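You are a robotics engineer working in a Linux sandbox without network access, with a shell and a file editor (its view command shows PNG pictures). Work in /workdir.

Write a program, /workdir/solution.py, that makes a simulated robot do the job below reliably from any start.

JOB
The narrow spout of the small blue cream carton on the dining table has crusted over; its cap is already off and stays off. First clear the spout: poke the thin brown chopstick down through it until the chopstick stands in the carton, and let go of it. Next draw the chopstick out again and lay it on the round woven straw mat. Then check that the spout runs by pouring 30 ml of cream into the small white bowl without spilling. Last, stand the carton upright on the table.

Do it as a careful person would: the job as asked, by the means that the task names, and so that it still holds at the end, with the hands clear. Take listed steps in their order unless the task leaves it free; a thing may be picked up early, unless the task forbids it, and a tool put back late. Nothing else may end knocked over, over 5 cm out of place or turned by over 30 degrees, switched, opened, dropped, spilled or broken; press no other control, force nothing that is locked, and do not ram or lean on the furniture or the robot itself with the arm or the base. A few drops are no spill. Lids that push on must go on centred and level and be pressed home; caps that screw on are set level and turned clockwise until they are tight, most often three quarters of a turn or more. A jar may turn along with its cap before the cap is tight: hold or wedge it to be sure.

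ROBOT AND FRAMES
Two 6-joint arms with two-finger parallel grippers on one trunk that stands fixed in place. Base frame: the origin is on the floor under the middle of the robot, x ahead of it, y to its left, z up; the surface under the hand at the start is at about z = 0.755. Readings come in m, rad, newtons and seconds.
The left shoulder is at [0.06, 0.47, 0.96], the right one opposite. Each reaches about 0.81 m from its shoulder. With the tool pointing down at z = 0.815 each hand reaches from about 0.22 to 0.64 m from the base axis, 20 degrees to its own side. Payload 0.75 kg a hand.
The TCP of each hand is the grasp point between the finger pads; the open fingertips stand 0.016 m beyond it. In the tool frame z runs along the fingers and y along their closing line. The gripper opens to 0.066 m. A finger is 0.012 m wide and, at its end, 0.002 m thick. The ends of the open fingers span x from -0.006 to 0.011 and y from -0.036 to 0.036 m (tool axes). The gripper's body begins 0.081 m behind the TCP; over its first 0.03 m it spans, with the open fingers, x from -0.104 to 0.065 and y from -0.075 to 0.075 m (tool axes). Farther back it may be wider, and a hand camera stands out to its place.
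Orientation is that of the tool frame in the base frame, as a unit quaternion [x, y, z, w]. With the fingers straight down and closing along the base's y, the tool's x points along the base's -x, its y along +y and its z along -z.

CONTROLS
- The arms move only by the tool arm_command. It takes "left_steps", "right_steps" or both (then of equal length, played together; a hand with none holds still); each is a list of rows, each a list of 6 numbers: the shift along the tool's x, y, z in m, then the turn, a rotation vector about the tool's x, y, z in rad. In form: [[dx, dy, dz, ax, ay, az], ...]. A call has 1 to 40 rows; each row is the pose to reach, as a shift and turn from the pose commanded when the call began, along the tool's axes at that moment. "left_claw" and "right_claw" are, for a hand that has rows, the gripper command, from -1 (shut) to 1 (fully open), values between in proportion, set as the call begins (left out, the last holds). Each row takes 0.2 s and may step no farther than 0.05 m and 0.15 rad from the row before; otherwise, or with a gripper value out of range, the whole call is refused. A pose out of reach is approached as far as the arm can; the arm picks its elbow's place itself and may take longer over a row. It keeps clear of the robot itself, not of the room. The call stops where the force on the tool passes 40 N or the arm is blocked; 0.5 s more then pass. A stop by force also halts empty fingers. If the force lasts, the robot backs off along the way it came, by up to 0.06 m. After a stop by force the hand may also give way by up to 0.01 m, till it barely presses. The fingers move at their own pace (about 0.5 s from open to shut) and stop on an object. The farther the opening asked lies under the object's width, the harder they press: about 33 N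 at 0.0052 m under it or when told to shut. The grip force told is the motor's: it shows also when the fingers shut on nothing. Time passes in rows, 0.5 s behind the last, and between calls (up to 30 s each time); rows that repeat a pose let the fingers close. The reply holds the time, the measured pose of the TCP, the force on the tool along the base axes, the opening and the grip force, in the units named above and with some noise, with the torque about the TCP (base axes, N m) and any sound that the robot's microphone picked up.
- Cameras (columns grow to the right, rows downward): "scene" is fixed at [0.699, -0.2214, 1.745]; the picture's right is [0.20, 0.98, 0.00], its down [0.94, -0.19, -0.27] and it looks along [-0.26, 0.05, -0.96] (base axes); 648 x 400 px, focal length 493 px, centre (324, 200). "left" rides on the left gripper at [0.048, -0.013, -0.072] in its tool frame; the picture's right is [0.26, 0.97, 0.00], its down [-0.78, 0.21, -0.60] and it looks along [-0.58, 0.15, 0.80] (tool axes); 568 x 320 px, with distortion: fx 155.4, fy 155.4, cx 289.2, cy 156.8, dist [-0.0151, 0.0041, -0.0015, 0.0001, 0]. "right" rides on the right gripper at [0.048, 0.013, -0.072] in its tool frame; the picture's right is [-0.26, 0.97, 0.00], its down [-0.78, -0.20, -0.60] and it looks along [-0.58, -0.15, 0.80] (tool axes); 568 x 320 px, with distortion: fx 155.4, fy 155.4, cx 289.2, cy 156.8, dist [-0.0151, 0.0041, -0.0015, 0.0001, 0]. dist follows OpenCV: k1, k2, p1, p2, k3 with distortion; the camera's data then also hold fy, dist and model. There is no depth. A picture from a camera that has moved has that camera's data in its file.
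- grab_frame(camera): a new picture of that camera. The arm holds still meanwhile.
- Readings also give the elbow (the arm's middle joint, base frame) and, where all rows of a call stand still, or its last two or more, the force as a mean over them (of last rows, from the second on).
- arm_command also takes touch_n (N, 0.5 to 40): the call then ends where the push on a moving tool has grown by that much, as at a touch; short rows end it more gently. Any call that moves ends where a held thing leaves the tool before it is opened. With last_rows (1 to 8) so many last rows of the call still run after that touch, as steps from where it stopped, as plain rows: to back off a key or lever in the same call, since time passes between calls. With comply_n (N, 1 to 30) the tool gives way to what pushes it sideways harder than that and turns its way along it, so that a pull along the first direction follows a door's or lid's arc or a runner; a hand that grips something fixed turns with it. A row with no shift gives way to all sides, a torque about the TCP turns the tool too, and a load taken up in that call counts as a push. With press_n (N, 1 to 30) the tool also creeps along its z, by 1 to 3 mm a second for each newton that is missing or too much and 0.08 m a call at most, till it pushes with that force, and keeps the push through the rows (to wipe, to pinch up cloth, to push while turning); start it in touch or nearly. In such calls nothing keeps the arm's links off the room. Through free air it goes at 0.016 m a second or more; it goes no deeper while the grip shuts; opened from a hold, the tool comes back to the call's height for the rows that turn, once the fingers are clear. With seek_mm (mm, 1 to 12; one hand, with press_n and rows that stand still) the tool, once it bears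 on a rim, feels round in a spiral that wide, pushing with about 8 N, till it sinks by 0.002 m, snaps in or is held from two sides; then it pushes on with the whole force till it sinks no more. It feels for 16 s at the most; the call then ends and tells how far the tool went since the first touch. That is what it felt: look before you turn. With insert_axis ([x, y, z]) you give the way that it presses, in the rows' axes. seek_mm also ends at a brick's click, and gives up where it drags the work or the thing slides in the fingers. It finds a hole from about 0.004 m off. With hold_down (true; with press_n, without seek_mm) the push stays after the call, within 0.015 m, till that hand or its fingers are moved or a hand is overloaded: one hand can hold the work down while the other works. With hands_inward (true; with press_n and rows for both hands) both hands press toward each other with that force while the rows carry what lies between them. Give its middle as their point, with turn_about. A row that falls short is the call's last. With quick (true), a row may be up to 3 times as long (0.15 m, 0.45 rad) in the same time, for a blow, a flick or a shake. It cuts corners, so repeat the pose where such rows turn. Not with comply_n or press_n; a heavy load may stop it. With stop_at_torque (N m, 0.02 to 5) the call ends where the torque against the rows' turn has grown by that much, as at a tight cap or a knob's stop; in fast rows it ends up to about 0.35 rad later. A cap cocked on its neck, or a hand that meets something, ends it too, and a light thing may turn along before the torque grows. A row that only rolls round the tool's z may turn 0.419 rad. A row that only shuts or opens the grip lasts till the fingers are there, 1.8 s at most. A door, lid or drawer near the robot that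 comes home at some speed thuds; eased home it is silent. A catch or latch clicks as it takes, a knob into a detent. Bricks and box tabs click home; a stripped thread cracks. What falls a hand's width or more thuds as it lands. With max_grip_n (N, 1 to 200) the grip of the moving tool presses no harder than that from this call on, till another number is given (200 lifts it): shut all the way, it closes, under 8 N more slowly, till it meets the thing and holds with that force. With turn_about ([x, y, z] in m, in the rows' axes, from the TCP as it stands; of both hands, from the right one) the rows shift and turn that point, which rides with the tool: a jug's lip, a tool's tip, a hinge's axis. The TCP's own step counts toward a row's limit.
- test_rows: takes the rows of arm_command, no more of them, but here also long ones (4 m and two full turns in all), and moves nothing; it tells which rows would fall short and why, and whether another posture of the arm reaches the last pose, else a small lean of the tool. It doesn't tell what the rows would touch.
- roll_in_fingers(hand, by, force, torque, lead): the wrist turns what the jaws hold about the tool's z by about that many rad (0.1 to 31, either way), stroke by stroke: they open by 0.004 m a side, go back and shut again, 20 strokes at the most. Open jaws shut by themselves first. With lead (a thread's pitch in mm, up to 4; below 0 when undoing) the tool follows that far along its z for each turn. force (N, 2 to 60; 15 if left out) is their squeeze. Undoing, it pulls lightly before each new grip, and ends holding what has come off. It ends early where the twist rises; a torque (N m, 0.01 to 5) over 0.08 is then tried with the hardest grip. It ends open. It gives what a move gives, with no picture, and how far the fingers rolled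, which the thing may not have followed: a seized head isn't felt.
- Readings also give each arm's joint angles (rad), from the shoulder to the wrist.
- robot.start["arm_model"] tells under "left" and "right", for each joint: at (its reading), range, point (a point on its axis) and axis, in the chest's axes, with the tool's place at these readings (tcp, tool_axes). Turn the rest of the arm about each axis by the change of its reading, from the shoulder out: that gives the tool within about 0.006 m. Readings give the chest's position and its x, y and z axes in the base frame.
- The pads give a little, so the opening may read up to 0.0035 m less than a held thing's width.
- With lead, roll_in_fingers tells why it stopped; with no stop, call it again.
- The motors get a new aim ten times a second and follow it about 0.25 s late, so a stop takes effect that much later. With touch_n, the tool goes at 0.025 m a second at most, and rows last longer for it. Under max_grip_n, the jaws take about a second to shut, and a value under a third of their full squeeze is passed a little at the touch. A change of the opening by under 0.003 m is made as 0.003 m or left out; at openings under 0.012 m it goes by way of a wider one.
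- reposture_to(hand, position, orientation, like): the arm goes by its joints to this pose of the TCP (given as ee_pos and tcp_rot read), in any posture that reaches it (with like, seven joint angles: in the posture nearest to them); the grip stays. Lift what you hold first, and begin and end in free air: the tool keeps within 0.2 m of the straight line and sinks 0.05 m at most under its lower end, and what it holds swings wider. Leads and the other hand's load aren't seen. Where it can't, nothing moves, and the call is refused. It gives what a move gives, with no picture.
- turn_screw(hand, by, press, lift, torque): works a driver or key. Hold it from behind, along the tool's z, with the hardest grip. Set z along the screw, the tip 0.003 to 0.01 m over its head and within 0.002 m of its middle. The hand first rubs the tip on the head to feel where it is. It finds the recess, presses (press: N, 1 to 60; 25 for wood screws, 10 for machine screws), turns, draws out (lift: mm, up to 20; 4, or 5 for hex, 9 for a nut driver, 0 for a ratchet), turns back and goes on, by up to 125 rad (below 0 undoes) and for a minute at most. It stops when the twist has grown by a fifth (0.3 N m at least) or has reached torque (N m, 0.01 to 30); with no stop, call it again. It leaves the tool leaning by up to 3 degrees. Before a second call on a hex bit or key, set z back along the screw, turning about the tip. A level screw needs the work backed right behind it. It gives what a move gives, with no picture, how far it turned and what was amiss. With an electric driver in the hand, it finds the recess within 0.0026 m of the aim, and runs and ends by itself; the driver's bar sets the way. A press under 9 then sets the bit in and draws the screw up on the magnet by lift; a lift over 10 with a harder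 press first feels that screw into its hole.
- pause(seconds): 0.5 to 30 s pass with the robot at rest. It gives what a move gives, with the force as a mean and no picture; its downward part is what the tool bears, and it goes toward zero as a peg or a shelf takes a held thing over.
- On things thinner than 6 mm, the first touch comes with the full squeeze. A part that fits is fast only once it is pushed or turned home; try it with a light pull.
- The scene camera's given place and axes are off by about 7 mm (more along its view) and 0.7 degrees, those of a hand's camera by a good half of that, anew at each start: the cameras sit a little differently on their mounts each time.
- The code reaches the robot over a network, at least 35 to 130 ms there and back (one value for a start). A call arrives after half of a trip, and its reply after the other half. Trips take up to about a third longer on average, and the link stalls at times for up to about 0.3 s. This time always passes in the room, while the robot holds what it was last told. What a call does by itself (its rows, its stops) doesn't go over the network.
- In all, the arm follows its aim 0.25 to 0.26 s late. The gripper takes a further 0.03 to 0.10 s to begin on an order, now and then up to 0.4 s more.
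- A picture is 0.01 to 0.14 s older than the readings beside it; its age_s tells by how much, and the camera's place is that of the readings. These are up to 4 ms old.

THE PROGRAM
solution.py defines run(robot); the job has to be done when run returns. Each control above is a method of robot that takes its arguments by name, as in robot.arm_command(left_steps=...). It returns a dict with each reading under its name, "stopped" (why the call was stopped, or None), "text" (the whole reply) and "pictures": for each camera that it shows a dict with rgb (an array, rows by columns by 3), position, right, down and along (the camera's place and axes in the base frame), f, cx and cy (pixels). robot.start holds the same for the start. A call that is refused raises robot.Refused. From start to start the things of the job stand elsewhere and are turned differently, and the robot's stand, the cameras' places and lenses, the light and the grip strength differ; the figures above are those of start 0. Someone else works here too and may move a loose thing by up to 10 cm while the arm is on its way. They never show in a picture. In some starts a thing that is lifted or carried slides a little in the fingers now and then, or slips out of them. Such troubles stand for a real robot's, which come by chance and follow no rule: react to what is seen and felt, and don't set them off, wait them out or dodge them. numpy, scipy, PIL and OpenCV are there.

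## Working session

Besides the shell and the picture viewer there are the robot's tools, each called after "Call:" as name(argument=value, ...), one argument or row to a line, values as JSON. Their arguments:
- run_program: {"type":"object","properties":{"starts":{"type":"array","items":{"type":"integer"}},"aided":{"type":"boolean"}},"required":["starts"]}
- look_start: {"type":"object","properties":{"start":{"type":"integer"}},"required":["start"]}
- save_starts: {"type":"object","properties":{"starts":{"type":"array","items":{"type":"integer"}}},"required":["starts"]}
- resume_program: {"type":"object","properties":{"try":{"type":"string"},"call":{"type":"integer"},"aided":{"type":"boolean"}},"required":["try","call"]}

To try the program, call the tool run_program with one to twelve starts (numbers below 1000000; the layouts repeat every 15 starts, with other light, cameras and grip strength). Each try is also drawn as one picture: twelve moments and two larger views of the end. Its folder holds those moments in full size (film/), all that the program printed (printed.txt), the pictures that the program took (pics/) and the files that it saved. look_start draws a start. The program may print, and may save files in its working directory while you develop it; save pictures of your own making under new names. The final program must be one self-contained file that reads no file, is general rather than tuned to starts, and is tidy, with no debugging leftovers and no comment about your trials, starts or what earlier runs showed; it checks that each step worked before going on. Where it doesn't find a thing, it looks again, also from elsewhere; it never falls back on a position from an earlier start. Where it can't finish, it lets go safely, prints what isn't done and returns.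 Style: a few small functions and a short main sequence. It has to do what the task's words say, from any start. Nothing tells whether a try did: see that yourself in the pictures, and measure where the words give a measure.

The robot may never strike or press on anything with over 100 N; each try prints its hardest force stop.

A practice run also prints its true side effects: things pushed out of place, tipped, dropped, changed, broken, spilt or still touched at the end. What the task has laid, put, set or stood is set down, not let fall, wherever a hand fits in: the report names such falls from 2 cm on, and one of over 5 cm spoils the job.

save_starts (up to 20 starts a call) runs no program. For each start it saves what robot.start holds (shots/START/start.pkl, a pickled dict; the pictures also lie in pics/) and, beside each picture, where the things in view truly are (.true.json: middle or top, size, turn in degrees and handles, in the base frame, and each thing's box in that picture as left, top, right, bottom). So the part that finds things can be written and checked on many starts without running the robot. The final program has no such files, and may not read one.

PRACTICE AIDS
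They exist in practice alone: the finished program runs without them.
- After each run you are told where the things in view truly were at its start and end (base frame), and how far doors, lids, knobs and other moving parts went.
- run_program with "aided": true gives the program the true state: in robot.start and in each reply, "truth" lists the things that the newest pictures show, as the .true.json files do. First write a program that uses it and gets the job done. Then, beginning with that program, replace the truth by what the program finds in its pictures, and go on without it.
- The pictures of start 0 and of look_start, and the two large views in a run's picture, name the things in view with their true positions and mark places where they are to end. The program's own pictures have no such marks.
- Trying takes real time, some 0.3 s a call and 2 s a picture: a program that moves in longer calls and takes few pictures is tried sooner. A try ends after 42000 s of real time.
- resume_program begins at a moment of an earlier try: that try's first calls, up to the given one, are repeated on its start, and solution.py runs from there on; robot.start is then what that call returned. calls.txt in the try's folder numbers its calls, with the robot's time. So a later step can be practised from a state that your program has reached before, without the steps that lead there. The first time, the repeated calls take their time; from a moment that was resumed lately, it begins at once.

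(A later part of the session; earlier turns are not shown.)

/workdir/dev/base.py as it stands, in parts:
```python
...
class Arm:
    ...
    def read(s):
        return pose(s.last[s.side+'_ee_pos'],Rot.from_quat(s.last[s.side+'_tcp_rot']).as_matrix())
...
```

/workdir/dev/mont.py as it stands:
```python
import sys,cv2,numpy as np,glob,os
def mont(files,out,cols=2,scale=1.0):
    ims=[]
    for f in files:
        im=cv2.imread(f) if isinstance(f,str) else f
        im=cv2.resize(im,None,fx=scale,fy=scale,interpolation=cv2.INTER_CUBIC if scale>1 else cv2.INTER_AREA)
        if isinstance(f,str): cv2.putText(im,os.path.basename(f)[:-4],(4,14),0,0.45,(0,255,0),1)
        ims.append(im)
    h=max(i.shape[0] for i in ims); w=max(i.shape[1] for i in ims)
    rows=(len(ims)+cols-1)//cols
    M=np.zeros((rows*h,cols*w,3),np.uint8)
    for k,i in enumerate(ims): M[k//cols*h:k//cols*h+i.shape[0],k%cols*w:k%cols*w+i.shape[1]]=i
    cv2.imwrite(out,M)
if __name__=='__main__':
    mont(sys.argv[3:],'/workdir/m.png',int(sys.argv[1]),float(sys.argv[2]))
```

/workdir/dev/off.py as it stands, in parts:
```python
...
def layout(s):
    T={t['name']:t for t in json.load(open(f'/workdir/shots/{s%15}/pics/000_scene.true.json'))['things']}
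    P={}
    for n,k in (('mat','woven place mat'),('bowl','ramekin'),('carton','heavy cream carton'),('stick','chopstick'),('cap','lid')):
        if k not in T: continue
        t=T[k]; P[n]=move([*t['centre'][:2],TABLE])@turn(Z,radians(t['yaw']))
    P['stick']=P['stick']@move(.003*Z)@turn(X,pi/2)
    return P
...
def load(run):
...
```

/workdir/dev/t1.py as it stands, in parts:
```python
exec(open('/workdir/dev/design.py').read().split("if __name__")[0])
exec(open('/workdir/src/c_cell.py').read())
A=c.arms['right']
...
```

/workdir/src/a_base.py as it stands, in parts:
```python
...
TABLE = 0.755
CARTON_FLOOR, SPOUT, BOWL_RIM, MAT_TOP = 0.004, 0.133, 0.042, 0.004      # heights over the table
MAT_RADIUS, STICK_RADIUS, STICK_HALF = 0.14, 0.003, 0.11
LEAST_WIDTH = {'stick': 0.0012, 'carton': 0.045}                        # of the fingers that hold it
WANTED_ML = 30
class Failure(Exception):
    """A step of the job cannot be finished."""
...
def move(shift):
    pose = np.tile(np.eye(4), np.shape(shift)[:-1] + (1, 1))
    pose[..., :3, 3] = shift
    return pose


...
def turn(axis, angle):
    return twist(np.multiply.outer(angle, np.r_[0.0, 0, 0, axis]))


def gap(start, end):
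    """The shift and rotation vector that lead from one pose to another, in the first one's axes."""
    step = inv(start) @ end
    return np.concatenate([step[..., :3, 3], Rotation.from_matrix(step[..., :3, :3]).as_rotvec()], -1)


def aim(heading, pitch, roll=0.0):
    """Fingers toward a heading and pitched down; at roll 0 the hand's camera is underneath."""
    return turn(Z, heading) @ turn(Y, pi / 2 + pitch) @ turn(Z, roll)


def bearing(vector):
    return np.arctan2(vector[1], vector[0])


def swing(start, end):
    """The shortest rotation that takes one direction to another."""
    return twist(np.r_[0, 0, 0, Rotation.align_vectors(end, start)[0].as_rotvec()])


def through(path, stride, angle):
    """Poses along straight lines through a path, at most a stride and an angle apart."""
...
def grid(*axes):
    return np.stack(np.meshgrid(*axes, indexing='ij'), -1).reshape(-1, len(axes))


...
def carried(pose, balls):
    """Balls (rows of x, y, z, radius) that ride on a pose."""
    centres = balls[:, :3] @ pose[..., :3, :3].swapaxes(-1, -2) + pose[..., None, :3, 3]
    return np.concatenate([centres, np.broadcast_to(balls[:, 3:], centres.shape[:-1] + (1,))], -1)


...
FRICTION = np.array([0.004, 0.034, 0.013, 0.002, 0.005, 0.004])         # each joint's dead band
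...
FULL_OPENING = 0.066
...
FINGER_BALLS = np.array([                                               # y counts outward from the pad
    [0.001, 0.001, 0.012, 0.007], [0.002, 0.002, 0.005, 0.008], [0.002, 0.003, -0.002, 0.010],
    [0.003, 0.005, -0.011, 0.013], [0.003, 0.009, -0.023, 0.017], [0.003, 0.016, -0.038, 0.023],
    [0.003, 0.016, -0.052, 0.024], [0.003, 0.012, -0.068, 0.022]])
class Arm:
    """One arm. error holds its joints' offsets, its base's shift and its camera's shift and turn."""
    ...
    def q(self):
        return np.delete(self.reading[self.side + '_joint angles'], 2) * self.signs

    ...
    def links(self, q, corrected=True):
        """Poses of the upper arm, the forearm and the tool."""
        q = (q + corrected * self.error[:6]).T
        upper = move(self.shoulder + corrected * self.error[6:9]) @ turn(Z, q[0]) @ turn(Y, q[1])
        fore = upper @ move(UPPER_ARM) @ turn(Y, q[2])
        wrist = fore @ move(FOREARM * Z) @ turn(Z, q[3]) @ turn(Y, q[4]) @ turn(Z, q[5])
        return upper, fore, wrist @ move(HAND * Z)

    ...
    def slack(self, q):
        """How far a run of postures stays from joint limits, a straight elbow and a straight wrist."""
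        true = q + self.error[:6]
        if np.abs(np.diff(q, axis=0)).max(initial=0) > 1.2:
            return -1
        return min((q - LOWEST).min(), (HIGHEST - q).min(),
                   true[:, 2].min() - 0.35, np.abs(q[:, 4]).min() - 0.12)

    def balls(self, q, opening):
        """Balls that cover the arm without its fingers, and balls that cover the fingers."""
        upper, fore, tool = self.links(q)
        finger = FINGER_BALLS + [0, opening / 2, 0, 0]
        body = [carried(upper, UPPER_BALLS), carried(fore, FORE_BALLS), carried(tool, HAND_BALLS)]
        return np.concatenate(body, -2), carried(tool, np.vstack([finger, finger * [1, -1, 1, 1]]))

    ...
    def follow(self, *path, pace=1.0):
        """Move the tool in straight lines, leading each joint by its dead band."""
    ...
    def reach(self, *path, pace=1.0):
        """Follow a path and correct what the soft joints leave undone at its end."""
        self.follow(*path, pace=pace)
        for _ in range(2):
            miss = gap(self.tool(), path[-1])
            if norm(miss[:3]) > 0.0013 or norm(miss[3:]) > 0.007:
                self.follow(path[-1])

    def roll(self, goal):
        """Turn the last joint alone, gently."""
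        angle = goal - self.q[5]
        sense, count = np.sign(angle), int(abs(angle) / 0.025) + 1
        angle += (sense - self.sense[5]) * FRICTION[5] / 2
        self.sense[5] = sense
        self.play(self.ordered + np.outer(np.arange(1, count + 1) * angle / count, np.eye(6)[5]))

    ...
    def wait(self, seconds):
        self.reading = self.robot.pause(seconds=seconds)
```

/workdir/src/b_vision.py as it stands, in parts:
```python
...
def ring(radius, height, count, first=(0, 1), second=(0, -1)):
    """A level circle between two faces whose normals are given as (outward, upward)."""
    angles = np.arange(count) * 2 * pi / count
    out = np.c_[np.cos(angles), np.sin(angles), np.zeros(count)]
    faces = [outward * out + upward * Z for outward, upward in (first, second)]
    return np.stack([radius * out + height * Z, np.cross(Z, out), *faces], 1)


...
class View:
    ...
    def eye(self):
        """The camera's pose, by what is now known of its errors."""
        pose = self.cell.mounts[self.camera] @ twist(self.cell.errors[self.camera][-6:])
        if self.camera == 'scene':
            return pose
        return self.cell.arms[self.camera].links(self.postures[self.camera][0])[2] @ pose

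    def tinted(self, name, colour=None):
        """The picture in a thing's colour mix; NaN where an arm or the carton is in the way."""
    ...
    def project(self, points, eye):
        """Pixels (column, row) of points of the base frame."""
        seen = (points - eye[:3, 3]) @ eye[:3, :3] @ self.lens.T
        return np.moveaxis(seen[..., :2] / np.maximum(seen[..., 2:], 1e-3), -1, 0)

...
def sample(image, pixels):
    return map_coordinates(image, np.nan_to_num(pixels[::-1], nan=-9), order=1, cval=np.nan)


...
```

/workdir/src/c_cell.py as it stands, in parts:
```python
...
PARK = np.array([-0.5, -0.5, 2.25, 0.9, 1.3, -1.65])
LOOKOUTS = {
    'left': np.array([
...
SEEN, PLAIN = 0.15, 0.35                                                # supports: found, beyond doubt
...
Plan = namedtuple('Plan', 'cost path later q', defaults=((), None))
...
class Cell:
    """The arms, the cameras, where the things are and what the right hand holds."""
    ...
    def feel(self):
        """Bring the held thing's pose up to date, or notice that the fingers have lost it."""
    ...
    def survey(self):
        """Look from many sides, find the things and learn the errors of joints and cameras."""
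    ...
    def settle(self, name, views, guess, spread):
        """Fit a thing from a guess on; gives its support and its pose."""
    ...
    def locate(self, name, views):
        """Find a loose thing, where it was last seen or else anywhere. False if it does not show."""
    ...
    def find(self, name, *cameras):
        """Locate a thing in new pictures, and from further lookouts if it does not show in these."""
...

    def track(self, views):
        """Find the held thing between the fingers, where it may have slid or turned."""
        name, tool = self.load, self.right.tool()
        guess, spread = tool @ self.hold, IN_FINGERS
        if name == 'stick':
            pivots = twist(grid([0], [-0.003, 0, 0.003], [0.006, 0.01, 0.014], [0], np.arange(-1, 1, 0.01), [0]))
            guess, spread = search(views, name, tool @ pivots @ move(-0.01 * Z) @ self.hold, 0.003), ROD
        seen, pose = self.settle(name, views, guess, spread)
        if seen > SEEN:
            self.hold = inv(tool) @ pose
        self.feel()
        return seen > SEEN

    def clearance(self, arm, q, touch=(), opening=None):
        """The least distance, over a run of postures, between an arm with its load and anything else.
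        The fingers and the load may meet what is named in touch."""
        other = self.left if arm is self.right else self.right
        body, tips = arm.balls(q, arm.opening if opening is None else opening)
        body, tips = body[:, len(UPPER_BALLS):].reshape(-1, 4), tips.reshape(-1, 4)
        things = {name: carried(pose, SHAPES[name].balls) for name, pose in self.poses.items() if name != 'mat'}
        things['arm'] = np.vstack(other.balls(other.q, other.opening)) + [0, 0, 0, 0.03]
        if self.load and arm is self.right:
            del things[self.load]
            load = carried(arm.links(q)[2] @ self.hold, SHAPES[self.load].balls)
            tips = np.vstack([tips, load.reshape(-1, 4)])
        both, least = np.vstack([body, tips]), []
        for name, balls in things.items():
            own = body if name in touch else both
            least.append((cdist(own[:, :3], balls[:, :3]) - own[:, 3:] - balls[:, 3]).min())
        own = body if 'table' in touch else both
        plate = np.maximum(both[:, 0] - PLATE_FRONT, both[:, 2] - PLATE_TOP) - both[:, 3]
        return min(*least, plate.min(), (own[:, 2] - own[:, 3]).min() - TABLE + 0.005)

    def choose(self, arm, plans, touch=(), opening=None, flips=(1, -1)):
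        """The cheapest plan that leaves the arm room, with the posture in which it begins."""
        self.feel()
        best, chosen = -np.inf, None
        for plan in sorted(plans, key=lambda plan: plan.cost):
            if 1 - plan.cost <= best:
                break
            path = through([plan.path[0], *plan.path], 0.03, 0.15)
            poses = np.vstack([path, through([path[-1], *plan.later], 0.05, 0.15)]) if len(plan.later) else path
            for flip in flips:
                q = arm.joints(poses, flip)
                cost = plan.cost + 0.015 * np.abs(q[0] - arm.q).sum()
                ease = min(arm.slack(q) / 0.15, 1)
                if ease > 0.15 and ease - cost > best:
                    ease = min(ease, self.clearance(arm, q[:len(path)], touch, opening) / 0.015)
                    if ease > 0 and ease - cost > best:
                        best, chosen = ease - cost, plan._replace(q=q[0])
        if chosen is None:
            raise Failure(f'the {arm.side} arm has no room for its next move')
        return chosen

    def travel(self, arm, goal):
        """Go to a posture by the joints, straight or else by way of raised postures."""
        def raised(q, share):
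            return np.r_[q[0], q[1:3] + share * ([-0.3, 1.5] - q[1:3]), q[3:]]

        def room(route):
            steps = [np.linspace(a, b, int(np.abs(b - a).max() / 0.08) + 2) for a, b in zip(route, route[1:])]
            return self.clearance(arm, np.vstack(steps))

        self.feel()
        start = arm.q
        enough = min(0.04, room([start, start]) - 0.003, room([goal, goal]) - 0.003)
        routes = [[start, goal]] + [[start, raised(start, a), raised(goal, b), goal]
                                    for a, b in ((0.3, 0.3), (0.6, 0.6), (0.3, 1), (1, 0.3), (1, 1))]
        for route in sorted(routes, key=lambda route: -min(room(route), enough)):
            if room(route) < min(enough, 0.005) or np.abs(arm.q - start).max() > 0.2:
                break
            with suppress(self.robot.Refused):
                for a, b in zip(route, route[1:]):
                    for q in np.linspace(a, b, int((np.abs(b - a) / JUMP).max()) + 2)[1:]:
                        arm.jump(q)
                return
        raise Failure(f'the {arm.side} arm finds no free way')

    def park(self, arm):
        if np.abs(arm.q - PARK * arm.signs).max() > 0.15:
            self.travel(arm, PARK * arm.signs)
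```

```bash
cd /workdir; cat > src/d_job.py <<'E'

# ------------------------------------------------------------------------------- taking and leaving

TABLE_SPOTS = grid(np.arange(0.38, 0.63, 0.04), np.arange(-0.5, 0, 0.04), [TABLE])


def approach(cell, plans, look, touch):
    """Go to where the best plan begins and look from there, until the plan suits what is seen."""
    arm = cell.right
    plan = cell.choose(arm, plans(), touch)
    for _ in range(4):
        cell.travel(arm, plan.q)
        look()
        plan = cell.choose(arm, plans(), touch)
        if np.abs(plan.q - arm.q).max() < 0.25:
            cell.way_out = plan.path[0]
            return plan.path
    raise Failure('things keep changing their places')


def take(cell, name, plans, opening, newtons):
    """Grip a thing and carry it clear. A plan leads from afar to near it, to the grip and on."""
    arm = cell.right
    arm.grip(opening)
    afar, near, grip, *onward = approach(cell, plans, lambda: cell.find(name, 'right', 'scene', 'left'),
                                         (name, 'table'))
    arm.reach(afar, near)
    cell.confirm(name, cell.look('right', 'scene', 'left'))
    arm.reach(grip, pace=0.6)
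    arm.grip(0, newtons)
    if arm.opening < LEAST_WIDTH[name]:
        raise Failure(f'the fingers missed the {name}')
    cell.load, cell.origin, cell.hold = name, cell.poses[name], inv(grip) @ cell.poses[name]
    cell.way_out = onward[-1]
    arm.follow(*onward, pace=0.7)
    cell.way_out = None


def leave(cell, path, opening):
    """Lower the held thing to its place, let go and back away. A path leads from afar there and away."""
    arm, (afar, place, *away) = cell.right, path
    arm.reach(afar, move(0.008 * Z) @ place, pace=0.7)
    arm.follow(place, pace=0.2)
    cell.feel()
    cell.load, cell.way_out = None, away[0]
    arm.grip(opening)
    arm.follow(*away, pace=0.7)
    cell.way_out = None


# ---------------------------------------------------------------------------------------- chopstick
# Its pose has z toward the gripped end; slant is its long part's angle from the fingers, away from the camera.

def level_grip(heading, slant):
    """The turn of the tool in which a chopstick held at a slant lies level, pointing along a heading."""
    return aim(heading, abs(slant), pi * (slant < 0))


def threaded(cell, stick, way, out):
    """A chopstick turned to lie along a way through the spout, its tip that far out of it."""
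    pose = swing(stick[:3, 2], way) @ stick
    pose[:3, 3] = cell.poses['carton'][:3, 3] + SPOUT * Z + (out + STICK_HALF) * way / norm(way)
    return pose


def off_spout(cell):
    """How far the chopstick's axis passes from the middle of the spout."""
    return norm((inv(cell.poses['stick']) @ cell.poses['carton'] @ [0, 0, SPOUT, 1])[:2])


def stands(cell):
    stick = cell.poses['stick']
    return stick[2, 2] > 0.9 and off_spout(cell) < 0.012 and stick[2, 3] < TABLE + SPOUT


def from_mat(cell, point):
    return norm(point[:2] - cell.poses['mat'][:2, 3])


def lying_grips(cell, slants):
    """Plans to pick up the lying chopstick near one end, at the first slant that will do."""
    for end, (rank, slant), along in product((0, pi), enumerate(radians(slants)), (0.085, 0.065)):
        stick = cell.poses['stick'] @ turn(X, end)
        point = stick[:3, 3] + along * stick[:3, 2]
        point[2] = TABLE + STICK_RADIUS + MAT_TOP * (from_mat(cell, point) < MAT_RADIUS)
        depth = 0.016 - (STICK_RADIUS - 0.006 * abs(np.cos(slant))) / abs(np.sin(slant))
        grip = move(point) @ level_grip(bearing(-stick[:3, 2]), slant) @ move(-depth * Z)
        afar = move(0.13 * Z) @ grip
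        yield Plan(0.15 * rank + 5 * (0.085 - along), [afar, move(0.025 * Z) @ grip, grip, afar])


def standing_grips(cell):
    """Plans to take the standing chopstick by its top and draw it out, leaning it toward the shoulder."""
    stick = cell.poses['stick']
    outward = bearing(stick[:3, 3] - cell.right.shoulder)
    leaning = aim(outward, radians(-105))[:3, 2]
    drawn = [threaded(cell, stick, stick[:3, 2] + share * (leaning - stick[:3, 2]), out)
             for share, out in ((0.3, -0.08), (0.65, -0.03), (1, 0.03))]
    for pitch, aside in product((50, 40, 30), range(-60, 61, 10)):
        grip = (move(stick[:3, 3] + 0.09 * stick[:3, 2]) @ swing(Z, stick[:3, 2])
                @ aim(outward + radians(aside), radians(pitch), pi) @ move(-0.007 * Z))
        yield Plan((50 - pitch) / 60 + abs(aside) / 300, [grip @ move(-0.07 * Z), grip @ move(-0.03 * Z), grip,
                                                         *drawn @ inv(stick) @ grip])


def poke_plans(cell):
    """Plans to lower the held chopstick through the spout to the carton's floor and back away."""
    for spin in np.arange(0, 2 * pi, pi / 12):
        afar, place = (threaded(cell, turn(Z, spin), Z, out) @ inv(cell.hold)
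                       for out in (0.05, CARTON_FLOOR + 0.002 - SPOUT))
        yield Plan(0, [afar, place, place @ move(-0.06 * Z)])


def lay_plans(cell, spots, cost):
    """Plans to lay the held chopstick level on one of the spots; cost rates where its ends come to lie."""
    slant = np.arctan2(cell.hold[0, 2], -cell.hold[2, 2])
    for spot, heading in product(spots, np.arange(0, 2 * pi, pi / 18)):
        tool = level_grip(heading, slant)
        stick, fingers = tool @ cell.hold, carried(tool, FINGER_BALLS)
        place = move(spot - [*stick[:2, 3], (fingers[:, 2] - fingers[:, 3]).min() - 0.001]) @ tool
        away = place @ move(-0.03 * Z)
        yield Plan(cost(spot + np.outer([-STICK_HALF, STICK_HALF], stick[:3, 2])),
                   [move(0.1 * Z) @ place, place, away, move(0.08 * Z) @ away])


def mat_plans(cell):
    def cost(ends):
        return 2 * from_mat(cell, ends.mean(0)) + 20 * max(0, *(from_mat(cell, end) - 0.13 for end in ends))

    middle = cell.poses['mat'][:3, 3] + MAT_TOP * Z
    inward = aim(bearing(cell.right.shoulder - middle), 0)[:3, 2]
    return lay_plans(cell, middle + np.outer([0, 0.01, 0.02, 0.03, 0.05, 0.07, 0.1], inward), cost)


def watch_spout(cell):
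    """Look at the carton and the held chopstick from two sides with the left hand's camera."""
    views = []
    for heading in (-45, -85):
        target = move(cell.poses['carton'][:3, 3] + (SPOUT - 0.04) * Z)
        posts = [Plan(abs(aside) / 150 + abs(distance - 0.18),
                      [target @ aim(radians(heading + aside), radians(pitch)) @ move([-0.048, 0, -distance])])
                 for aside, pitch, distance in product(range(-30, 31, 10), (25, 35), (0.18, 0.23, 0.29, 0.36, 0.45))]
        cell.travel(cell.left, cell.choose(cell.left, posts).q)
        views += cell.look('left')
    views += cell.look('scene')
    if not cell.locate('carton', views):
        cell.find('carton', 'scene')
    elif not cell.track(views):
        raise Failure('the chopstick does not show in the hand')


def lower_stick(cell, out):
    """Hold the chopstick upright with its tip that far over the spout; gives how far it is seen to miss."""
    cell.right.reach(threaded(cell, cell.poses['stick'], Z, out) @ inv(cell.hold), pace=0.6)
    views = cell.look('left', 'scene')
    cell.confirm('carton', views)
    return off_spout(cell) if cell.track(views) else np.inf


def poke_spout(cell):
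    """stand the chopstick in the carton"""
    if not cell.load:
        if 'stick' not in cell.poses:
            cell.find('stick', 'scene', 'left', 'right')
        if stands(cell):
            return
        cell.park(cell.left)
        take(cell, 'stick', lambda: lying_grips(cell, (-90, -110, -70, -130)), 0.034, 200)
    approach(cell, lambda: poke_plans(cell), lambda: watch_spout(cell), ('carton',))
    if not any(lower_stick(cell, 0.015) < 0.003 for _ in range(3)) or lower_stick(cell, -0.02) > 0.008:
        raise Failure('the chopstick misses the spout')
    place = threaded(cell, cell.poses['stick'], Z, CARTON_FLOOR + 0.002 - SPOUT) @ inv(cell.hold)
    leave(cell, [cell.right.tool(), place, place @ move(-0.06 * Z)], FULL_OPENING)
    cell.right.wait(1.5)
    cell.find('stick', 'left', 'right', 'scene')
    if not stands(cell):
        raise Failure('the chopstick does not stand in the carton')


def lay_stick(cell):
    """draw the chopstick out and lay it on the mat"""
    def look():
        cell.find('mat', 'scene', 'left', 'right')
        cell.track(cell.look('scene', 'left'))

    if not cell.load:
        if 'stick' not in cell.poses:
            cell.find('stick', 'scene', 'left', 'right')
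        take(cell, 'stick', lambda: standing_grips(cell) if stands(cell) else lying_grips(cell, (45, 65, -90)),
             0.05, 200)
        cell.track(cell.look('left', 'scene'))
    cell.park(cell.left)
    leave(cell, approach(cell, lambda: mat_plans(cell), look, ('table',)), 0.03)
    cell.park(cell.right)
    cell.find('stick', 'scene', 'left', 'right')
    if cell.poses['stick'][2, 3] > TABLE + 0.02 or from_mat(cell, cell.poses['stick'][:3, 3]) > 0.11:
        raise Failure('the chopstick does not lie on the mat')


# ------------------------------------------------------------------------------------------- carton

# The cream in the bowl: ml, and the height and radius of its surface.
POOL = np.array([[0, 0.007, 0.015], [4, 0.0115, 0.019], [13, 0.0165, 0.027], [20, 0.0203, 0.031],
                 [28, 0.0226, 0.0327], [38, 0.025, 0.0344], [51, 0.0284, 0.0356], [80, 0.035, 0.0372]])
DRY_TILT, LAST_TILT = radians(66), radians(105)
ML_PER_RAD = 550


def roll_for(tool, hold, tilt):
    """The roll of the hand that gives the held carton a tilt."""
    rolls = np.linspace(0.9, -0.9, 91)
    return np.interp(tilt, np.arccos((tool @ turn(Z, rolls) @ hold)[:, 2, 2]), rolls)


def pour_paths(cell, hold):
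    """Ways to pour, each with its cost: the tool with the carton upright beside the bowl, then with the
    spout over the bowl at the least and the greatest tilt. The hand's camera looks into the bowl."""
    bowl = cell.poses['bowl'][:3, 3]
    for aside in range(-60, 61, 10):
        heading = bearing(bowl - cell.right.shoulder) + radians(aside)
        upright, way = turn(Z, heading - bearing(inv(hold)[:3, 2])), aim(heading + radians(70), 0)[:3, 2]
        level = move(bowl + 0.094 * Z) @ turn(np.cross(Z, way), radians(88)) @ upright @ move(-SPOUT * Z) @ inv(hold)
        yield abs(aside) / 400, [move(bowl - 0.1 * way + 0.05 * Z) @ upright @ inv(hold),
                                 *(level @ turn(Z, roll_for(level, hold, tilt)) for tilt in (DRY_TILT, LAST_TILT))]


def carton_grips(cell):
    """Plans to take the carton by two sides near its top, such that the hand can go on to pour."""
    carton = cell.poses['carton']
    for face, pitch in product(range(4), (15, 28, 40)):
        grip = carton @ turn(Z, face * pi / 2) @ move(0.1 * Z) @ aim(0, radians(pitch), pi)
        near = grip @ move(-0.06 * Z)
        for cost, later in pour_paths(cell, inv(grip) @ carton):
            yield Plan(cost + (pitch - 15) / 100, [move(0.05 * Z) @ near, near, grip, move(0.05 * Z) @ grip], later)


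def carry_to_bowl(cell):
    """Carry the carton to where it stands upright beside the bowl; gives the pose in which to begin."""
    arm = cell.right
    for _ in range(4):
        cell.find('bowl', 'scene', 'right', 'left')
        cell.track(cell.look('right'))
        here, plans = arm.tool(), []
        for cost, (beside, *later) in pour_paths(cell, cell.hold):
            plans.append(Plan(cost, [here, beside], later))
            plans.append(Plan(cost + 0.2, [here, move(0.03 * Z) @ here, move(0.03 * Z) @ beside, beside], later))
        plan = cell.choose(arm, plans, ('table',), [arm.flip])
        there = norm(gap(here, plan.path[-1])[:3]) < 0.02
        arm.follow(*plan.path[-1 if there else 1:], pace=0.7)
        if there:
            return plan.later[0]
    raise Failure('the bowl keeps changing its place')


def gauge(cell):
    """The ml of cream that the hand's camera sees in the bowl, by the size of its bright surface."""
    view, = cell.look('right')
    cell.track([view])
    seen, bowl = cell.settle('bowl', [view], cell.poses['bowl'], np.array([0.01, 0.01, 0.002, 0, 0, 0]))
    cell.poses['bowl'] = move(TABLE * Z - bowl[2, 3] * Z) @ bowl
    if seen < SEEN or norm((bowl - cell.poses['carton'] @ move(SPOUT * Z))[:2, 3]) > 0.025:
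        raise Failure('the bowl is not under the spout')
    radii, rises = grid(np.arange(0.015, 0.037, 0.0002), np.arange(-0.003, 0.0031, 0.0005)).T
    middles = bowl[:3, 3] + np.outer(np.interp(radii, POOL[:, 2], POOL[:, 1]) + rises, Z)
    image, spokes = view.tinted('bowl', (0.33, 0.33, 0.33)), ring(1, 0, 72)[:, 0]
    inside, outside = (sample(image, view.project(middles[:, None] + (radii + step)[:, None, None] * spokes, view.eye()))
                       for step in (-0.0006, 0.0006))
    edge = np.nansum(np.clip(inside - outside, -8, 8), 1) / (np.isfinite(inside - outside).sum(1) + 10)
    return np.interp(radii[edge.argmax()], POOL[:, 2], POOL[:, 0]) if edge.max() > 3.5 else 0


def tip(cell, tilt, seconds):
    """Tilt the carton by the wrist alone and let some time pass; gives the ml then seen in the bowl."""
    arm = cell.right
    arm.roll(arm.q[5] + roll_for(arm.tool(), cell.hold, tilt))
    arm.wait(seconds)
    return gauge(cell)


def pour_cream(cell):
    """pour 30 ml of cream into the bowl"""
    arm = cell.right
    if not cell.load:
        cell.park(cell.left)
        for name in ('carton', 'bowl'):
            cell.find(name, 'scene', 'left', 'right')
        take(cell, 'carton', lambda: carton_grips(cell), FULL_OPENING, 14)
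    begin = carry_to_bowl(cell)
    cell.way_out = arm.tool()
    arm.reach(begin)
    while tip(cell, cell.tilt, 1.5) < 4 and cell.tilt < LAST_TILT:
        cell.tilt += radians(1.5)
    while cell.tilt < LAST_TILT:
        for _ in range(3):
            if tip(cell, cell.tilt, 1) > 0.6 * WANTED_ML:
                break
        poured = tip(cell, cell.tilt - radians(7), 3)
        if poured > WANTED_ML - 2.5:
            tip(cell, DRY_TILT, 1)
            arm.follow(cell.way_out)
            cell.way_out = None
            return
        cell.tilt += (WANTED_ML - poured) / ML_PER_RAD
    raise Failure('too little cream comes out of the spout')


def set_down_plans(cell):
    """Plans to stand the held carton where it came from, or else on another free spot."""
    here = cell.right.tool()
    for spot in [cell.origin[:3, 3], *TABLE_SPOTS]:
        place = move(spot - cell.origin[:3, 3] - 0.001 * Z) @ cell.origin @ inv(cell.hold)
        away = place @ move(-0.06 * Z)
        if from_mat(cell, spot) > MAT_RADIUS + 0.03 or np.allclose(spot, cell.origin[:3, 3]):
            for rise in (0, 0.03):
                over = [move(rise * Z) @ here, move((0.05 + rise) * Z) @ place]
                yield Plan(norm(spot - cell.origin[:3, 3]) + 5 * rise, [here, *over, place, away, move(0.05 * Z) @ away])


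def stand_carton(cell):
    """stand the carton upright on the table"""
    arm = cell.right
    if cell.load:
        for _ in range(2):
            cell.track(cell.look('right'))
            _, *over, place, near, afar = cell.choose(arm, set_down_plans(cell), ('table',), [arm.flip]).path
            arm.follow(*over, pace=0.7)
        cell.way_out = over[-1]
        leave(cell, [over[-1], place, near, afar], FULL_OPENING)
    cell.find('carton', 'right', 'scene', 'left')
    cell.park(arm)


# ------------------------------------------------------------------------------------------ the job

def recover(cell):
    """After a failure, take the right hand out of any tight spot and open it if it is empty."""
    arm = cell.right
    arm.wait(1)
    with suppress(Failure):
        cell.feel()
    if not cell.load:
        arm.grip(max(arm.opening, 0.034))
    way_out, cell.way_out = cell.way_out, None
    if way_out is not None:
        arm.follow(way_out, pace=0.7)


def attempt(cell, step):
    """Carry out a step, beginning anew after a failure. Gives the last failure, or None once it is done."""
    trouble = None
    for _ in range(5):
        try:
            if trouble:
                recover(cell)
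            step(cell)
            return None
        except (Failure, cell.robot.Refused) as failure:
            trouble = failure
    return trouble


def let_go(cell):
    """Put down whatever is still held and take both hands away."""
    recover(cell)
    if cell.load == 'carton':
        stand_carton(cell)
    elif cell.load:
        leave(cell, approach(cell, lambda: lay_plans(cell, TABLE_SPOTS[::3], lambda ends: 0), cell.feel, ('table',)), 0.03)
    for arm in cell.arms.values():
        cell.park(arm)


def find_things(cell):
    """find the things on the table"""
    cell.survey()


def run(robot):
    cell = Cell(robot)
    cell.tilt = DRY_TILT
    steps = [find_things, poke_spout, lay_stick, pour_cream, stand_carton]
    for done, step in enumerate(steps):
        trouble = attempt(cell, step)
        if trouble:
            attempt(cell, let_go)
            print(f'Gave up: {trouble}. Not done:', '; '.join(step.__doc__ for step in steps[done:]))
            return
E
python - <<'E'
p='/workdir/src/c_cell.py'; s=open(p).read()
s=s.replace('''    def track(self, views):''','''    def confirm(self, name, views):
        """Make sure that a thing has not been moved since it was last seen."""
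        before = self.poses[name]
        self.locate(name, views)
        if norm(gap(before, self.poses[name])[:2]) > 0.006:
            raise Failure(f'the {name} has been moved')

    def track(self, views):''')
s=s.replace("def clearance(self, arm, q, touch=(), opening=None):","def clearance(self, arm, q, touch=()):")
s=s.replace("arm.balls(q, arm.opening if opening is None else opening)","arm.balls(q, arm.opening)")
s=s.replace("def choose(self, arm, plans, touch=(), opening=None, flips=(1, -1)):","def choose(self, arm, plans, touch=(), flips=(1, -1)):")
s=s.replace("q[:len(path)], touch, opening)","q[:len(path)], touch)")
open(p,'w').write(s)
E
cat > dev/kin.py <<'E'
# kinematic dry run of the whole job with true vision
exec(open('/workdir/dev/off.py').read())
import traceback
ST=pickle.load(open('/workdir/shots/0/start.pkl','rb'))
class Ref(Exception): pass
class Fake:
    Refused=Ref
    def __init__(s,st): s.start=st; s.r=dict(st); s.t=0; s.n=0
    def pause(s,seconds): s.t+=seconds; return s.r
def setq(arm,q):
    arm.robot.r={**arm.robot.r,arm.side+'_joint angles':np.insert(q*arm.signs,2,0),'stopped':None}; arm.reading=arm.robot.r; arm.ordered=arm.q
def jump(self,q): self.robot.t+=2; self.robot.n+=1; setq(self,q)
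def play(self,P,**o):
    P=np.array(P); self.robot.t+=.5+.2*len(P); self.robot.n+=1
    rows=gap(self.links(np.vstack([self.ordered,P[:-1]]))[2],self.links(P)[2]); assert norm(rows[:,:3],axis=1).max()<.05 and norm(rows[:,3:],axis=1).max()<.15
    setq(self,P[-1])
def grip(self,opening,newtons=200):
    w=opening if opening else (.054 if newtons<100 else .004)
    self.robot.r={**self.robot.r,self.side+'_gripper_width':w}; self.reading=self.robot.r
Arm.jump=jump; Arm.play=play; Arm.grip=grip; FRICTION=FRICTION*0
def look(self,*c): self.feel(); self.robot.n+=len(c); return [None]*len(c)
Cell.look=look; Cell.locate=lambda s,n,v:True; Cell.track=lambda s,v:True
def gauge(cell):
    cell.feel(); cell.most=max(getattr(cell,'most',0),np.arccos(cell.poses['carton'][2,2])); return max(0,(cell.most-radians(86))*480)
_choose=Cell.choose; VERB=0
def choose(self,arm,plans,*a,**k):
    t=time.time(); p=_choose(self,arm,plans,*a,**k); self.notes.append((arm.side[0],p.cost,time.time()-t))
    if VERB: print('   ',arm.side,'cost %.2f'%p.cost,p.q,'%.1fs'%(time.time()-t))
    return p
Cell.choose=choose
def one(s,P=None,steps=(poke_spout,lay_stick,pour_cream,stand_carton)):
    st=pickle.load(open(f'/workdir/shots/{s}/start.pkl','rb')); f=Fake(st); cell=Cell(f); cell.notes=[]; cell.tilt=DRY_TILT
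    cell.calibrate=lambda v:cell.poses.update(P or layout(s)); t=time.time(); step=find_things
    try:
        step(cell)
        for step in steps:
            if VERB: print(step.__name__)
            step(cell)
        res='ok'
    except Failure as e:
        res=f'FAIL {step.__name__} {[x.name for x in traceback.extract_tb(e.__traceback__)][2:-1]} {e}'
    return res,'t %.0f n %d cpu %.1f'%(f.t,f.n,time.time()-t),' '.join('%s%.2f'%n[:2] for n in cell.notes)
if __name__=='__main__':
    VERB=len(sys.argv)>1
    for s in (map(int,sys.argv[1:]) if VERB else range(15)): print(s,*one(s))
E
export OMP_NUM_THREADS=1 OPENBLAS_NUM_THREADS=1; time python dev/kin.py
```

```text
0 FAIL poke_spout ['approach', 'choose'] the right arm has no room for its next move t 116 n 85 cpu 0.2 r0.00 r0.00
1 ok t 280 n 208 cpu 0.9 r0.00 r0.00 r0.00 l0.00 l0.00 r0.00 r0.03 r0.03 r0.00 r0.00 r0.10 r0.10 r0.30 r0.10 r0.15 r0.00
2 FAIL poke_spout ['approach', 'choose'] the right arm has no room for its next move t 116 n 85 cpu 0.2 r0.00 r0.00
3 ok t 284 n 209 cpu 0.8 r0.00 r0.00 r0.00 l0.00 l0.00 r0.00 r0.03 r0.03 r0.00 r0.00 r0.05 r0.05 r0.07 r0.05 r0.11 r0.00
4 FAIL poke_spout ['approach', 'choose'] the right arm has no room for its next move t 114 n 84 cpu 0.2 r0.00 r0.00
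5 ok t 283 n 210 cpu 0.8 r0.00 r0.00 r0.00 l0.00 l0.05 r0.00 r0.03 r0.03 r0.00 r0.00 r0.05 r0.05 r0.25 r0.05 r0.15 r0.00
6 FAIL poke_spout ['approach', 'choose'] the right arm has no room for its next move t 116 n 85 cpu 0.2 r0.00 r0.00
7 FAIL poke_spout ['approach', 'choose'] the right arm has no room for its next move t 116 n 85 cpu 0.2 r0.00 r0.00
8 FAIL poke_spout ['approach', '<lambda>', 'watch_spout'] the left arm finds no free way t 130 n 93 cpu 0.3 r0.00 r0.00 r0.00 l0.00 l0.00
9 FAIL poke_spout ['approach', 'choose'] the right arm has no room for its next move t 114 n 84 cpu 0.2 r0.00 r0.00
10 FAIL poke_spout ['approach', 'choose'] the right arm has no room for its next move t 114 n 84 cpu 0.2 r0.00 r0.00
11 FAIL poke_spout ['approach', 'choose'] the right arm has no room for its next move t 114 n 84 cpu 0.2 r0.00 r0.00
12 ok t 287 n 214 cpu 1.0 r0.00 r0.00 r0.00 l0.00 l0.05 r0.00 r0.03 r0.03 r0.04 r0.04 r0.05 r0.05 r0.05 r0.05 r0.00 r0.00
13 FAIL poke_spout ['approach', 'choose'] the right arm has no room for its next move t 114 n 84 cpu 0.2 r0.00 r0.00
14 FAIL poke_spout ['approach', 'choose'] the right arm has no room for its next move t 116 n 85 cpu 0.2 r0.00 r0.00
real	0m6.694s
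user	0m6.362s
sys	0m0.148s
```

```bash
cd /workdir; python - <<'E'
p='/workdir/src/d_job.py'; s=open(p).read()
s=s.replace('''    cell.load, cell.origin, cell.hold = name, cell.poses[name], inv(grip) @ cell.poses[name]
''','''    hold = inv(grip) @ cell.poses[name]
    cell.load, cell.origin, cell.hold = name, cell.poses[name], hold @ turn(X, pi * (hold[:3, 2] @ hold[:3, 3] > 0))
''')
open(p,'w').write(s)
E
export OMP_NUM_THREADS=1 OPENBLAS_NUM_THREADS=1; time python dev/kin.py; python dev/kin.py 8
```

```text
0 ok t 300 n 217 cpu 0.9 r0.00 r0.00 r0.00 l0.05 l0.00 r0.00 r0.03 r0.03 r0.00 r0.00 r0.05 r0.05 r0.25 r0.05 r0.11 r0.00
1 ok t 280 n 208 cpu 0.9 r0.00 r0.00 r0.00 l0.00 l0.00 r0.00 r0.03 r0.03 r0.00 r0.00 r0.10 r0.10 r0.30 r0.10 r0.15 r0.00
2 FAIL poke_spout ['approach', '<lambda>', 'watch_spout'] the left arm finds no free way t 130 n 93 cpu 0.3 r0.00 r0.00 r0.00 l0.05 l0.00
3 ok t 284 n 209 cpu 0.8 r0.00 r0.00 r0.00 l0.00 l0.00 r0.00 r0.03 r0.03 r0.00 r0.00 r0.05 r0.05 r0.07 r0.05 r0.11 r0.00
4 ok t 277 n 207 cpu 0.8 r0.00 r0.00 r0.00 l0.00 l0.12 r0.00 r0.03 r0.03 r0.00 r0.00 r0.10 r0.10 r0.10 r0.10 r0.00 r0.00
5 ok t 283 n 210 cpu 0.9 r0.00 r0.00 r0.00 l0.00 l0.05 r0.00 r0.03 r0.03 r0.00 r0.00 r0.05 r0.05 r0.25 r0.05 r0.15 r0.00
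6 ok t 287 n 211 cpu 0.9 r0.00 r0.00 r0.00 l0.00 l0.00 r0.00 r0.03 r0.03 r0.00 r0.00 r0.10 r0.10 r0.30 r0.10 r0.15 r0.00
7 FAIL poke_spout ['approach', '<lambda>', 'watch_spout'] the left arm finds no free way t 130 n 93 cpu 0.3 r0.00 r0.00 r0.00 l0.18 l0.00
8 FAIL poke_spout ['approach', '<lambda>', 'watch_spout'] the left arm finds no free way t 130 n 93 cpu 0.3 r0.00 r0.00 r0.00 l0.00 l0.00
9 ok t 293 n 214 cpu 0.9 r0.00 r0.00 r0.00 l0.00 l0.00 r0.00 r0.03 r0.03 r0.00 r0.00 r0.05 r0.05 r0.25 r0.05 r0.14 r0.00
10 ok t 292 n 214 cpu 0.9 r0.00 r0.00 r0.00 l0.00 l0.00 r0.00 r0.03 r0.03 r0.00 r0.00 r0.05 r0.05 r0.25 r0.05 r0.15 r0.00
11 ok t 296 n 215 cpu 0.9 r0.00 r0.00 r0.00 l0.00 l0.00 r0.00 r0.03 r0.03 r0.04 r0.04 r0.05 r0.05 r0.25 r0.05 r0.11 r0.00
12 ok t 287 n 214 cpu 1.0 r0.00 r0.00 r0.00 l0.00 l0.05 r0.00 r0.03 r0.03 r0.04 r0.04 r0.05 r0.05 r0.05 r0.05 r0.00 r0.00
13 FAIL pour_cream ['take', 'approach', 'choose'] the right arm has no room for its next move t 180 n 150 cpu 0.9 r0.00 r0.00 r0.00 l0.00 l0.00 r0.00 r0.03 r0.03 r0.26 r0.26
14 ok t 296 n 221 cpu 0.9 r0.00 r0.00 r0.00 l0.13 l0.00 r0.00 l0.13 l0.00 r0.00 r0.03 r0.03 r0.02 r0.02 r0.05 r0.05 r0.25 r0.05 r0.05 r0.00
poke_spout
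    right cost 0.00 [0.45 0.16 1.92 0.   1.06 2.11] 0.0s
    right cost 0.00 [0.45 0.16 1.92 0.   1.06 2.11] 0.0s
    right cost 0.00 [ 1.06  0.12  1.85 -1.79  1.11  2.02] 0.0s
    left cost 0.00 [-1.17  0.39  1.76 -1.27 -0.36  1.08] 0.0s
    left cost 0.00 [-0.73  0.55  1.29 -0.96  0.75  1.29] 0.0s
8 FAIL poke_spout ['approach', '<lambda>', 'watch_spout'] the left arm finds no free way t 130 n 93 cpu 0.3 r0.00 r0.00 r0.00 l0.00 l0.00
real	0m11.986s
user	0m11.881s
sys	0m0.071s
```

```bash
cd /workdir; python - <<'E'
p='/workdir/src/c_cell.py'; s=open(p).read()
a=s.index("    def travel(self, arm, goal):"); b=s.index("        for route in sorted(routes")
s=s[:a]+'''    def travel(self, arm, goal):
        """Go to a posture by the joints, straight or else by way of raised or drawn back postures."""
        def room(route):
            steps = [np.linspace(a, b, int(np.abs(b - a).max() / 0.08) + 2) for a, b in zip(route, route[1:])]
            return self.clearance(arm, np.vstack(steps))

        self.feel()
        start = arm.q
        enough = min(0.04, room([start, start]) - 0.003, room([goal, goal]) - 0.003)
        routes = [[start, goal]]
        for shares, (home, joints) in product(((0.3, 0.3), (0.6, 0.6), (0.3, 1), (1, 0.3), (1, 1)), (
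                (RAISED, [0, 1, 1, 0, 0, 0]), (PARK, [0, 1, 1, 0, 0, 0]), (PARK, [1, 1, 1, 0, 0, 0]))):
            routes.append([start, *(q + share * (home * arm.signs - q) * joints
                                    for q, share in zip((start, goal), shares)), goal])
'''+s[b:]
s=s.replace("LOOKOUTS = {","RAISED = np.array([0, -0.3, 1.5, 0, 0, 0])\nLOOKOUTS = {",1)
open(p,'w').write(s)
E
cat > dev/k2.py <<'E'
exec(open('/workdir/dev/kin.py').read().split("if __name__")[0])
s=13; st=pickle.load(open(f'/workdir/shots/{s}/start.pkl','rb')); cell=Cell(Fake(st)); cell.poses=layout(s); A=cell.right
setq(cell.left,PARK*cell.left.signs); del cell.poses['stick']
print({k:(v[:2,3],np.degrees(bearing(v[:,0]))) for k,v in cell.poses.items()})
for face,pitch in product(range(4),(5,15,28,40,50)):
    grip=cell.poses['carton'] @ turn(Z, face * pi / 2) @ move(0.1 * Z) @ aim(0, radians(pitch), pi); near=grip@move(-.06*Z)
    path=through([move(.05*Z)@near]*2+[near,grip,move(.05*Z)@grip],.03,.15)
    for f in (1,-1):
        q=A.joints(path,f)
        if A.slack(q)>-.3:
            sl=[A.slack(A.joints(through([path[-1],*l],.05,.15),f)) for c,l in pour_paths(cell,inv(grip)@cell.poses['carton'])]
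            print(face,pitch,f,q[0],q[-1],'%.2f %.3f'%(A.slack(q),cell.clearance(A,q,('carton','table'))),np.array(sl).max().round(2))
E
export OMP_NUM_THREADS=1 OPENBLAS_NUM_THREADS=1; python dev/kin.py | grep FAIL; python dev/k2.py
```

```text
13 FAIL pour_cream ['take', 'approach', 'choose'] the right arm has no room for its next move t 180 n 150 cpu 1.2 r0.00 r0.00 r0.00 l0.00 l0.00 r0.00 r0.03 r0.03 r0.26 r0.26
{'mat': (array([0.58, 0.21]), np.float64(-170.0)), 'bowl': (array([ 0.71, -0.21]), np.float64(-122.0)), 'carton': (array([ 0.6 , -0.09]), np.float64(-2.0)), 'cap': (array([ 0.6 , -0.42]), np.float64(89.99999999999999))}
0 5 1 [ 0.95  0.78  1.53 -1.93  1.09 -0.77] [ 0.85  0.89  1.32 -1.95  0.98 -0.84] 0.22 -0.002 0.0
0 5 -1 [ 0.95  0.78  1.53  1.21 -1.09  2.37] [ 0.85  0.89  1.32  1.19 -0.98  2.3 ] 0.22 -0.002 0.17
0 15 1 [ 0.93  0.7   1.51 -1.72  0.94 -0.97] [ 0.84  0.83  1.31 -1.72  0.85 -1.04] 0.29 0.019 -1
0 15 -1 [ 0.93  0.7   1.51  1.42 -0.94  2.18] [ 0.84  0.83  1.31  1.42 -0.85  2.1 ] 0.29 0.019 0.02
0 28 1 [ 0.9   0.64  1.41 -1.33  0.82 -1.35] [ 0.82  0.79  1.23 -1.32  0.76 -1.42] 0.34 0.038 -1
0 28 -1 [ 0.9   0.64  1.41  1.81 -0.82  1.79] [ 0.82  0.79  1.23  1.82 -0.76  1.72] 0.34 0.038 -0.13
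0 40 1 [ 0.85  0.64  1.25 -0.91  0.85 -1.77] [ 0.78  0.8   1.09 -0.9   0.8  -1.82] 0.35 0.039 -1
0 40 -1 [ 0.85  0.64  1.25  2.23 -0.85  1.37] [ 0.78  0.8   1.09  2.25 -0.8   1.32] 0.35 0.039 -0.23
0 50 1 [ 0.8   0.69  1.05 -0.61  0.99 -2.07] [ 0.75  0.84  0.92 -0.6   0.94 -2.1 ] 0.32 0.038 -1
0 50 -1 [ 0.8   0.69  1.05  2.53 -0.99  1.07] [ 0.75  0.84  0.92  2.54 -0.94  1.04] 0.32 0.038 -0.24
1 5 1 [0.22 0.97 1.13 1.63 1.31 1.04] [0.32 1.05 0.98 1.66 1.21 1.11] 0.06 -0.002 0.07
1 5 -1 [ 0.22  0.97  1.13 -1.52 -1.31 -2.1 ] [ 0.32  1.05  0.98 -1.49 -1.21 -2.04] 0.06 -0.002 -1
1 15 1 [0.23 0.89 1.12 1.44 1.22 1.19] [0.33 0.99 0.98 1.46 1.13 1.25] 0.13 0.019 -0.16
1 15 -1 [ 0.23  0.89  1.12 -1.7  -1.22 -1.96] [ 0.33  0.99  0.98 -1.68 -1.13 -1.9 ] 0.13 0.019 -1
1 28 1 [0.27 0.83 1.04 1.16 1.16 1.43] [0.36 0.95 0.91 1.16 1.09 1.48] 0.19 0.038 -0.15
1 28 -1 [ 0.27  0.83  1.04 -1.98 -1.16 -1.71] [ 0.36  0.95  0.91 -1.98 -1.09 -1.66] 0.19 0.038 -1
1 40 1 [0.32 0.83 0.89 0.88 1.2  1.69] [0.4  0.96 0.77 0.87 1.13 1.73] 0.20 0.039 -0.15
1 40 -1 [ 0.32  0.83  0.89 -2.26 -1.2  -1.46] [ 0.4   0.96  0.77 -2.27 -1.13 -1.41] 0.20 0.039 -1
1 50 1 [0.38 0.89 0.68 0.65 1.31 1.9 ] [0.44 1.02 0.57 0.65 1.25 1.93] 0.16 0.038 -1
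1 50 -1 [ 0.38  0.89  0.68 -2.49 -1.31 -1.24] [ 0.44  1.02  0.57 -2.5  -1.25 -1.21] 0.16 0.038 -1
2 40 1 [0.47 1.24 0.2  0.59 2.42 0.81] [0.49 1.28 0.2  0.59 2.37 0.81] -0.22 0.024 -0.15
2 50 1 [0.49 1.2  0.2  0.45 2.33 0.74] [0.51 1.25 0.2  0.45 2.27 0.74] -0.15 0.018 -1
3 5 1 [ 0.86  1.41  0.2  -1.38  2.46 -1.4 ] [ 0.82  1.42  0.2  -1.39  2.41 -1.4 ] -0.26 0.019 -0.21
3 15 1 [ 0.86  1.36  0.2  -1.18  2.43 -1.28] [ 0.81  1.38  0.2  -1.18  2.38 -1.28] -0.23 0.016 -1
3 28 1 [ 0.84  1.29  0.2  -0.94  2.37 -1.15] [ 0.8   1.32  0.2  -0.94  2.31 -1.15] -0.17 0.010 -1
3 40 1 [ 0.82  1.23  0.2  -0.74  2.29 -1.05] [ 0.78  1.28  0.2  -0.73  2.23 -1.05] -0.15 0.007 -1
3 50 1 [ 0.79  1.19  0.2  -0.58  2.22 -1.  ] [ 0.75  1.24  0.2  -0.58  2.16 -1.  ] -0.15 0.008 -1
```

```bash
cd /workdir; cat >> dev/k2.py <<'E'
grip=cell.poses['carton'] @ move(0.1 * Z) @ aim(0, radians(15), pi)
for c,l in pour_paths(cell,inv(grip)@cell.poses['carton']):
    print('%.2f'%c,*A.joints(np.array(l),1), A.slack(A.joints(through([move(.05*Z)@grip,*l],.05,.15),1)))
E
python dev/k2.py | tail -13
```

```text
0.15 [ 0.67  0.87  1.23 -1.45  1.24 -1.09] [ 0.64  1.44  0.2  -1.19  1.88 -2.6 ] [ 0.64  1.44  0.2  -1.19  1.88  2.93] -1
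0.12 [ 0.61  0.77  1.43 -1.62  1.04 -0.99] [ 0.65  1.44  0.2  -1.21  1.72 -2.66] [ 0.65  1.44  0.2  -1.21  1.72  2.87] -1
0.10 [ 0.54  0.71  1.56 -1.85  0.86 -0.87] [ 0.64  1.44  0.2  -1.23  1.55 -2.72] [ 0.64  1.44  0.2  -1.23  1.55  2.82] -1
0.07 [ 0.45  0.67  1.63 -2.13  0.69 -0.71] [ 0.63  1.45  0.2  -1.23  1.37 -2.78] [ 0.63  1.45  0.2  -1.23  1.37  2.76] -1
0.05 [ 0.36  0.67  1.64 -2.51  0.55 -0.47] [ 0.61  1.2   0.69 -1.34  1.11 -2.58] [ 0.61  1.2   0.69 -1.34  1.11  2.95] -1
0.03 [ 0.27  0.69  1.6  -3.01  0.46 -0.1 ] [ 0.57  1.08  0.96 -1.48  0.9  -2.46] [ 0.57  1.08  0.96 -1.48  0.9   3.08] -1
0.00 [0.19 0.74 1.5  2.68 0.44 0.37] [ 0.53  1.    1.12 -1.67  0.71 -2.34] [ 0.53  1.    1.12 -1.67  0.71 -3.09] -1
0.03 [0.12 0.82 1.34 2.15 0.51 0.81] [ 0.47  0.95  1.22 -1.93  0.53 -2.17] [ 0.47  0.95  1.22 -1.93  0.53 -2.92] -1
0.05 [0.07 0.93 1.11 1.76 0.65 1.14] [ 0.41  0.93  1.27 -2.32  0.39 -1.9 ] [ 0.41  0.93  1.27 -2.32  0.39 -2.65] -1
0.07 [0.04 1.11 0.74 1.47 0.83 1.42] [ 0.35  0.93  1.27 -2.94  0.29 -1.39] [ 0.35  0.93  1.27 -2.94  0.29 -2.14] -1
0.10 [0.03 1.38 0.2  1.27 1.07 1.71] [ 0.29  0.95  1.23  2.56  0.3  -0.71] [ 0.29  0.95  1.23  2.56  0.3  -1.46] -1
0.12 [0.02 1.38 0.2  1.3  1.24 1.66] [ 0.24  1.    1.13  2.    0.41 -0.24] [ 0.24  1.    1.13  2.    0.41 -0.99] -1
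0.15 [0.03 1.38 0.2  1.31 1.4  1.61] [0.2  1.07 0.97 1.65 0.58 0.03] [ 0.2   1.07  0.97  1.65  0.58 -0.72] -1
```

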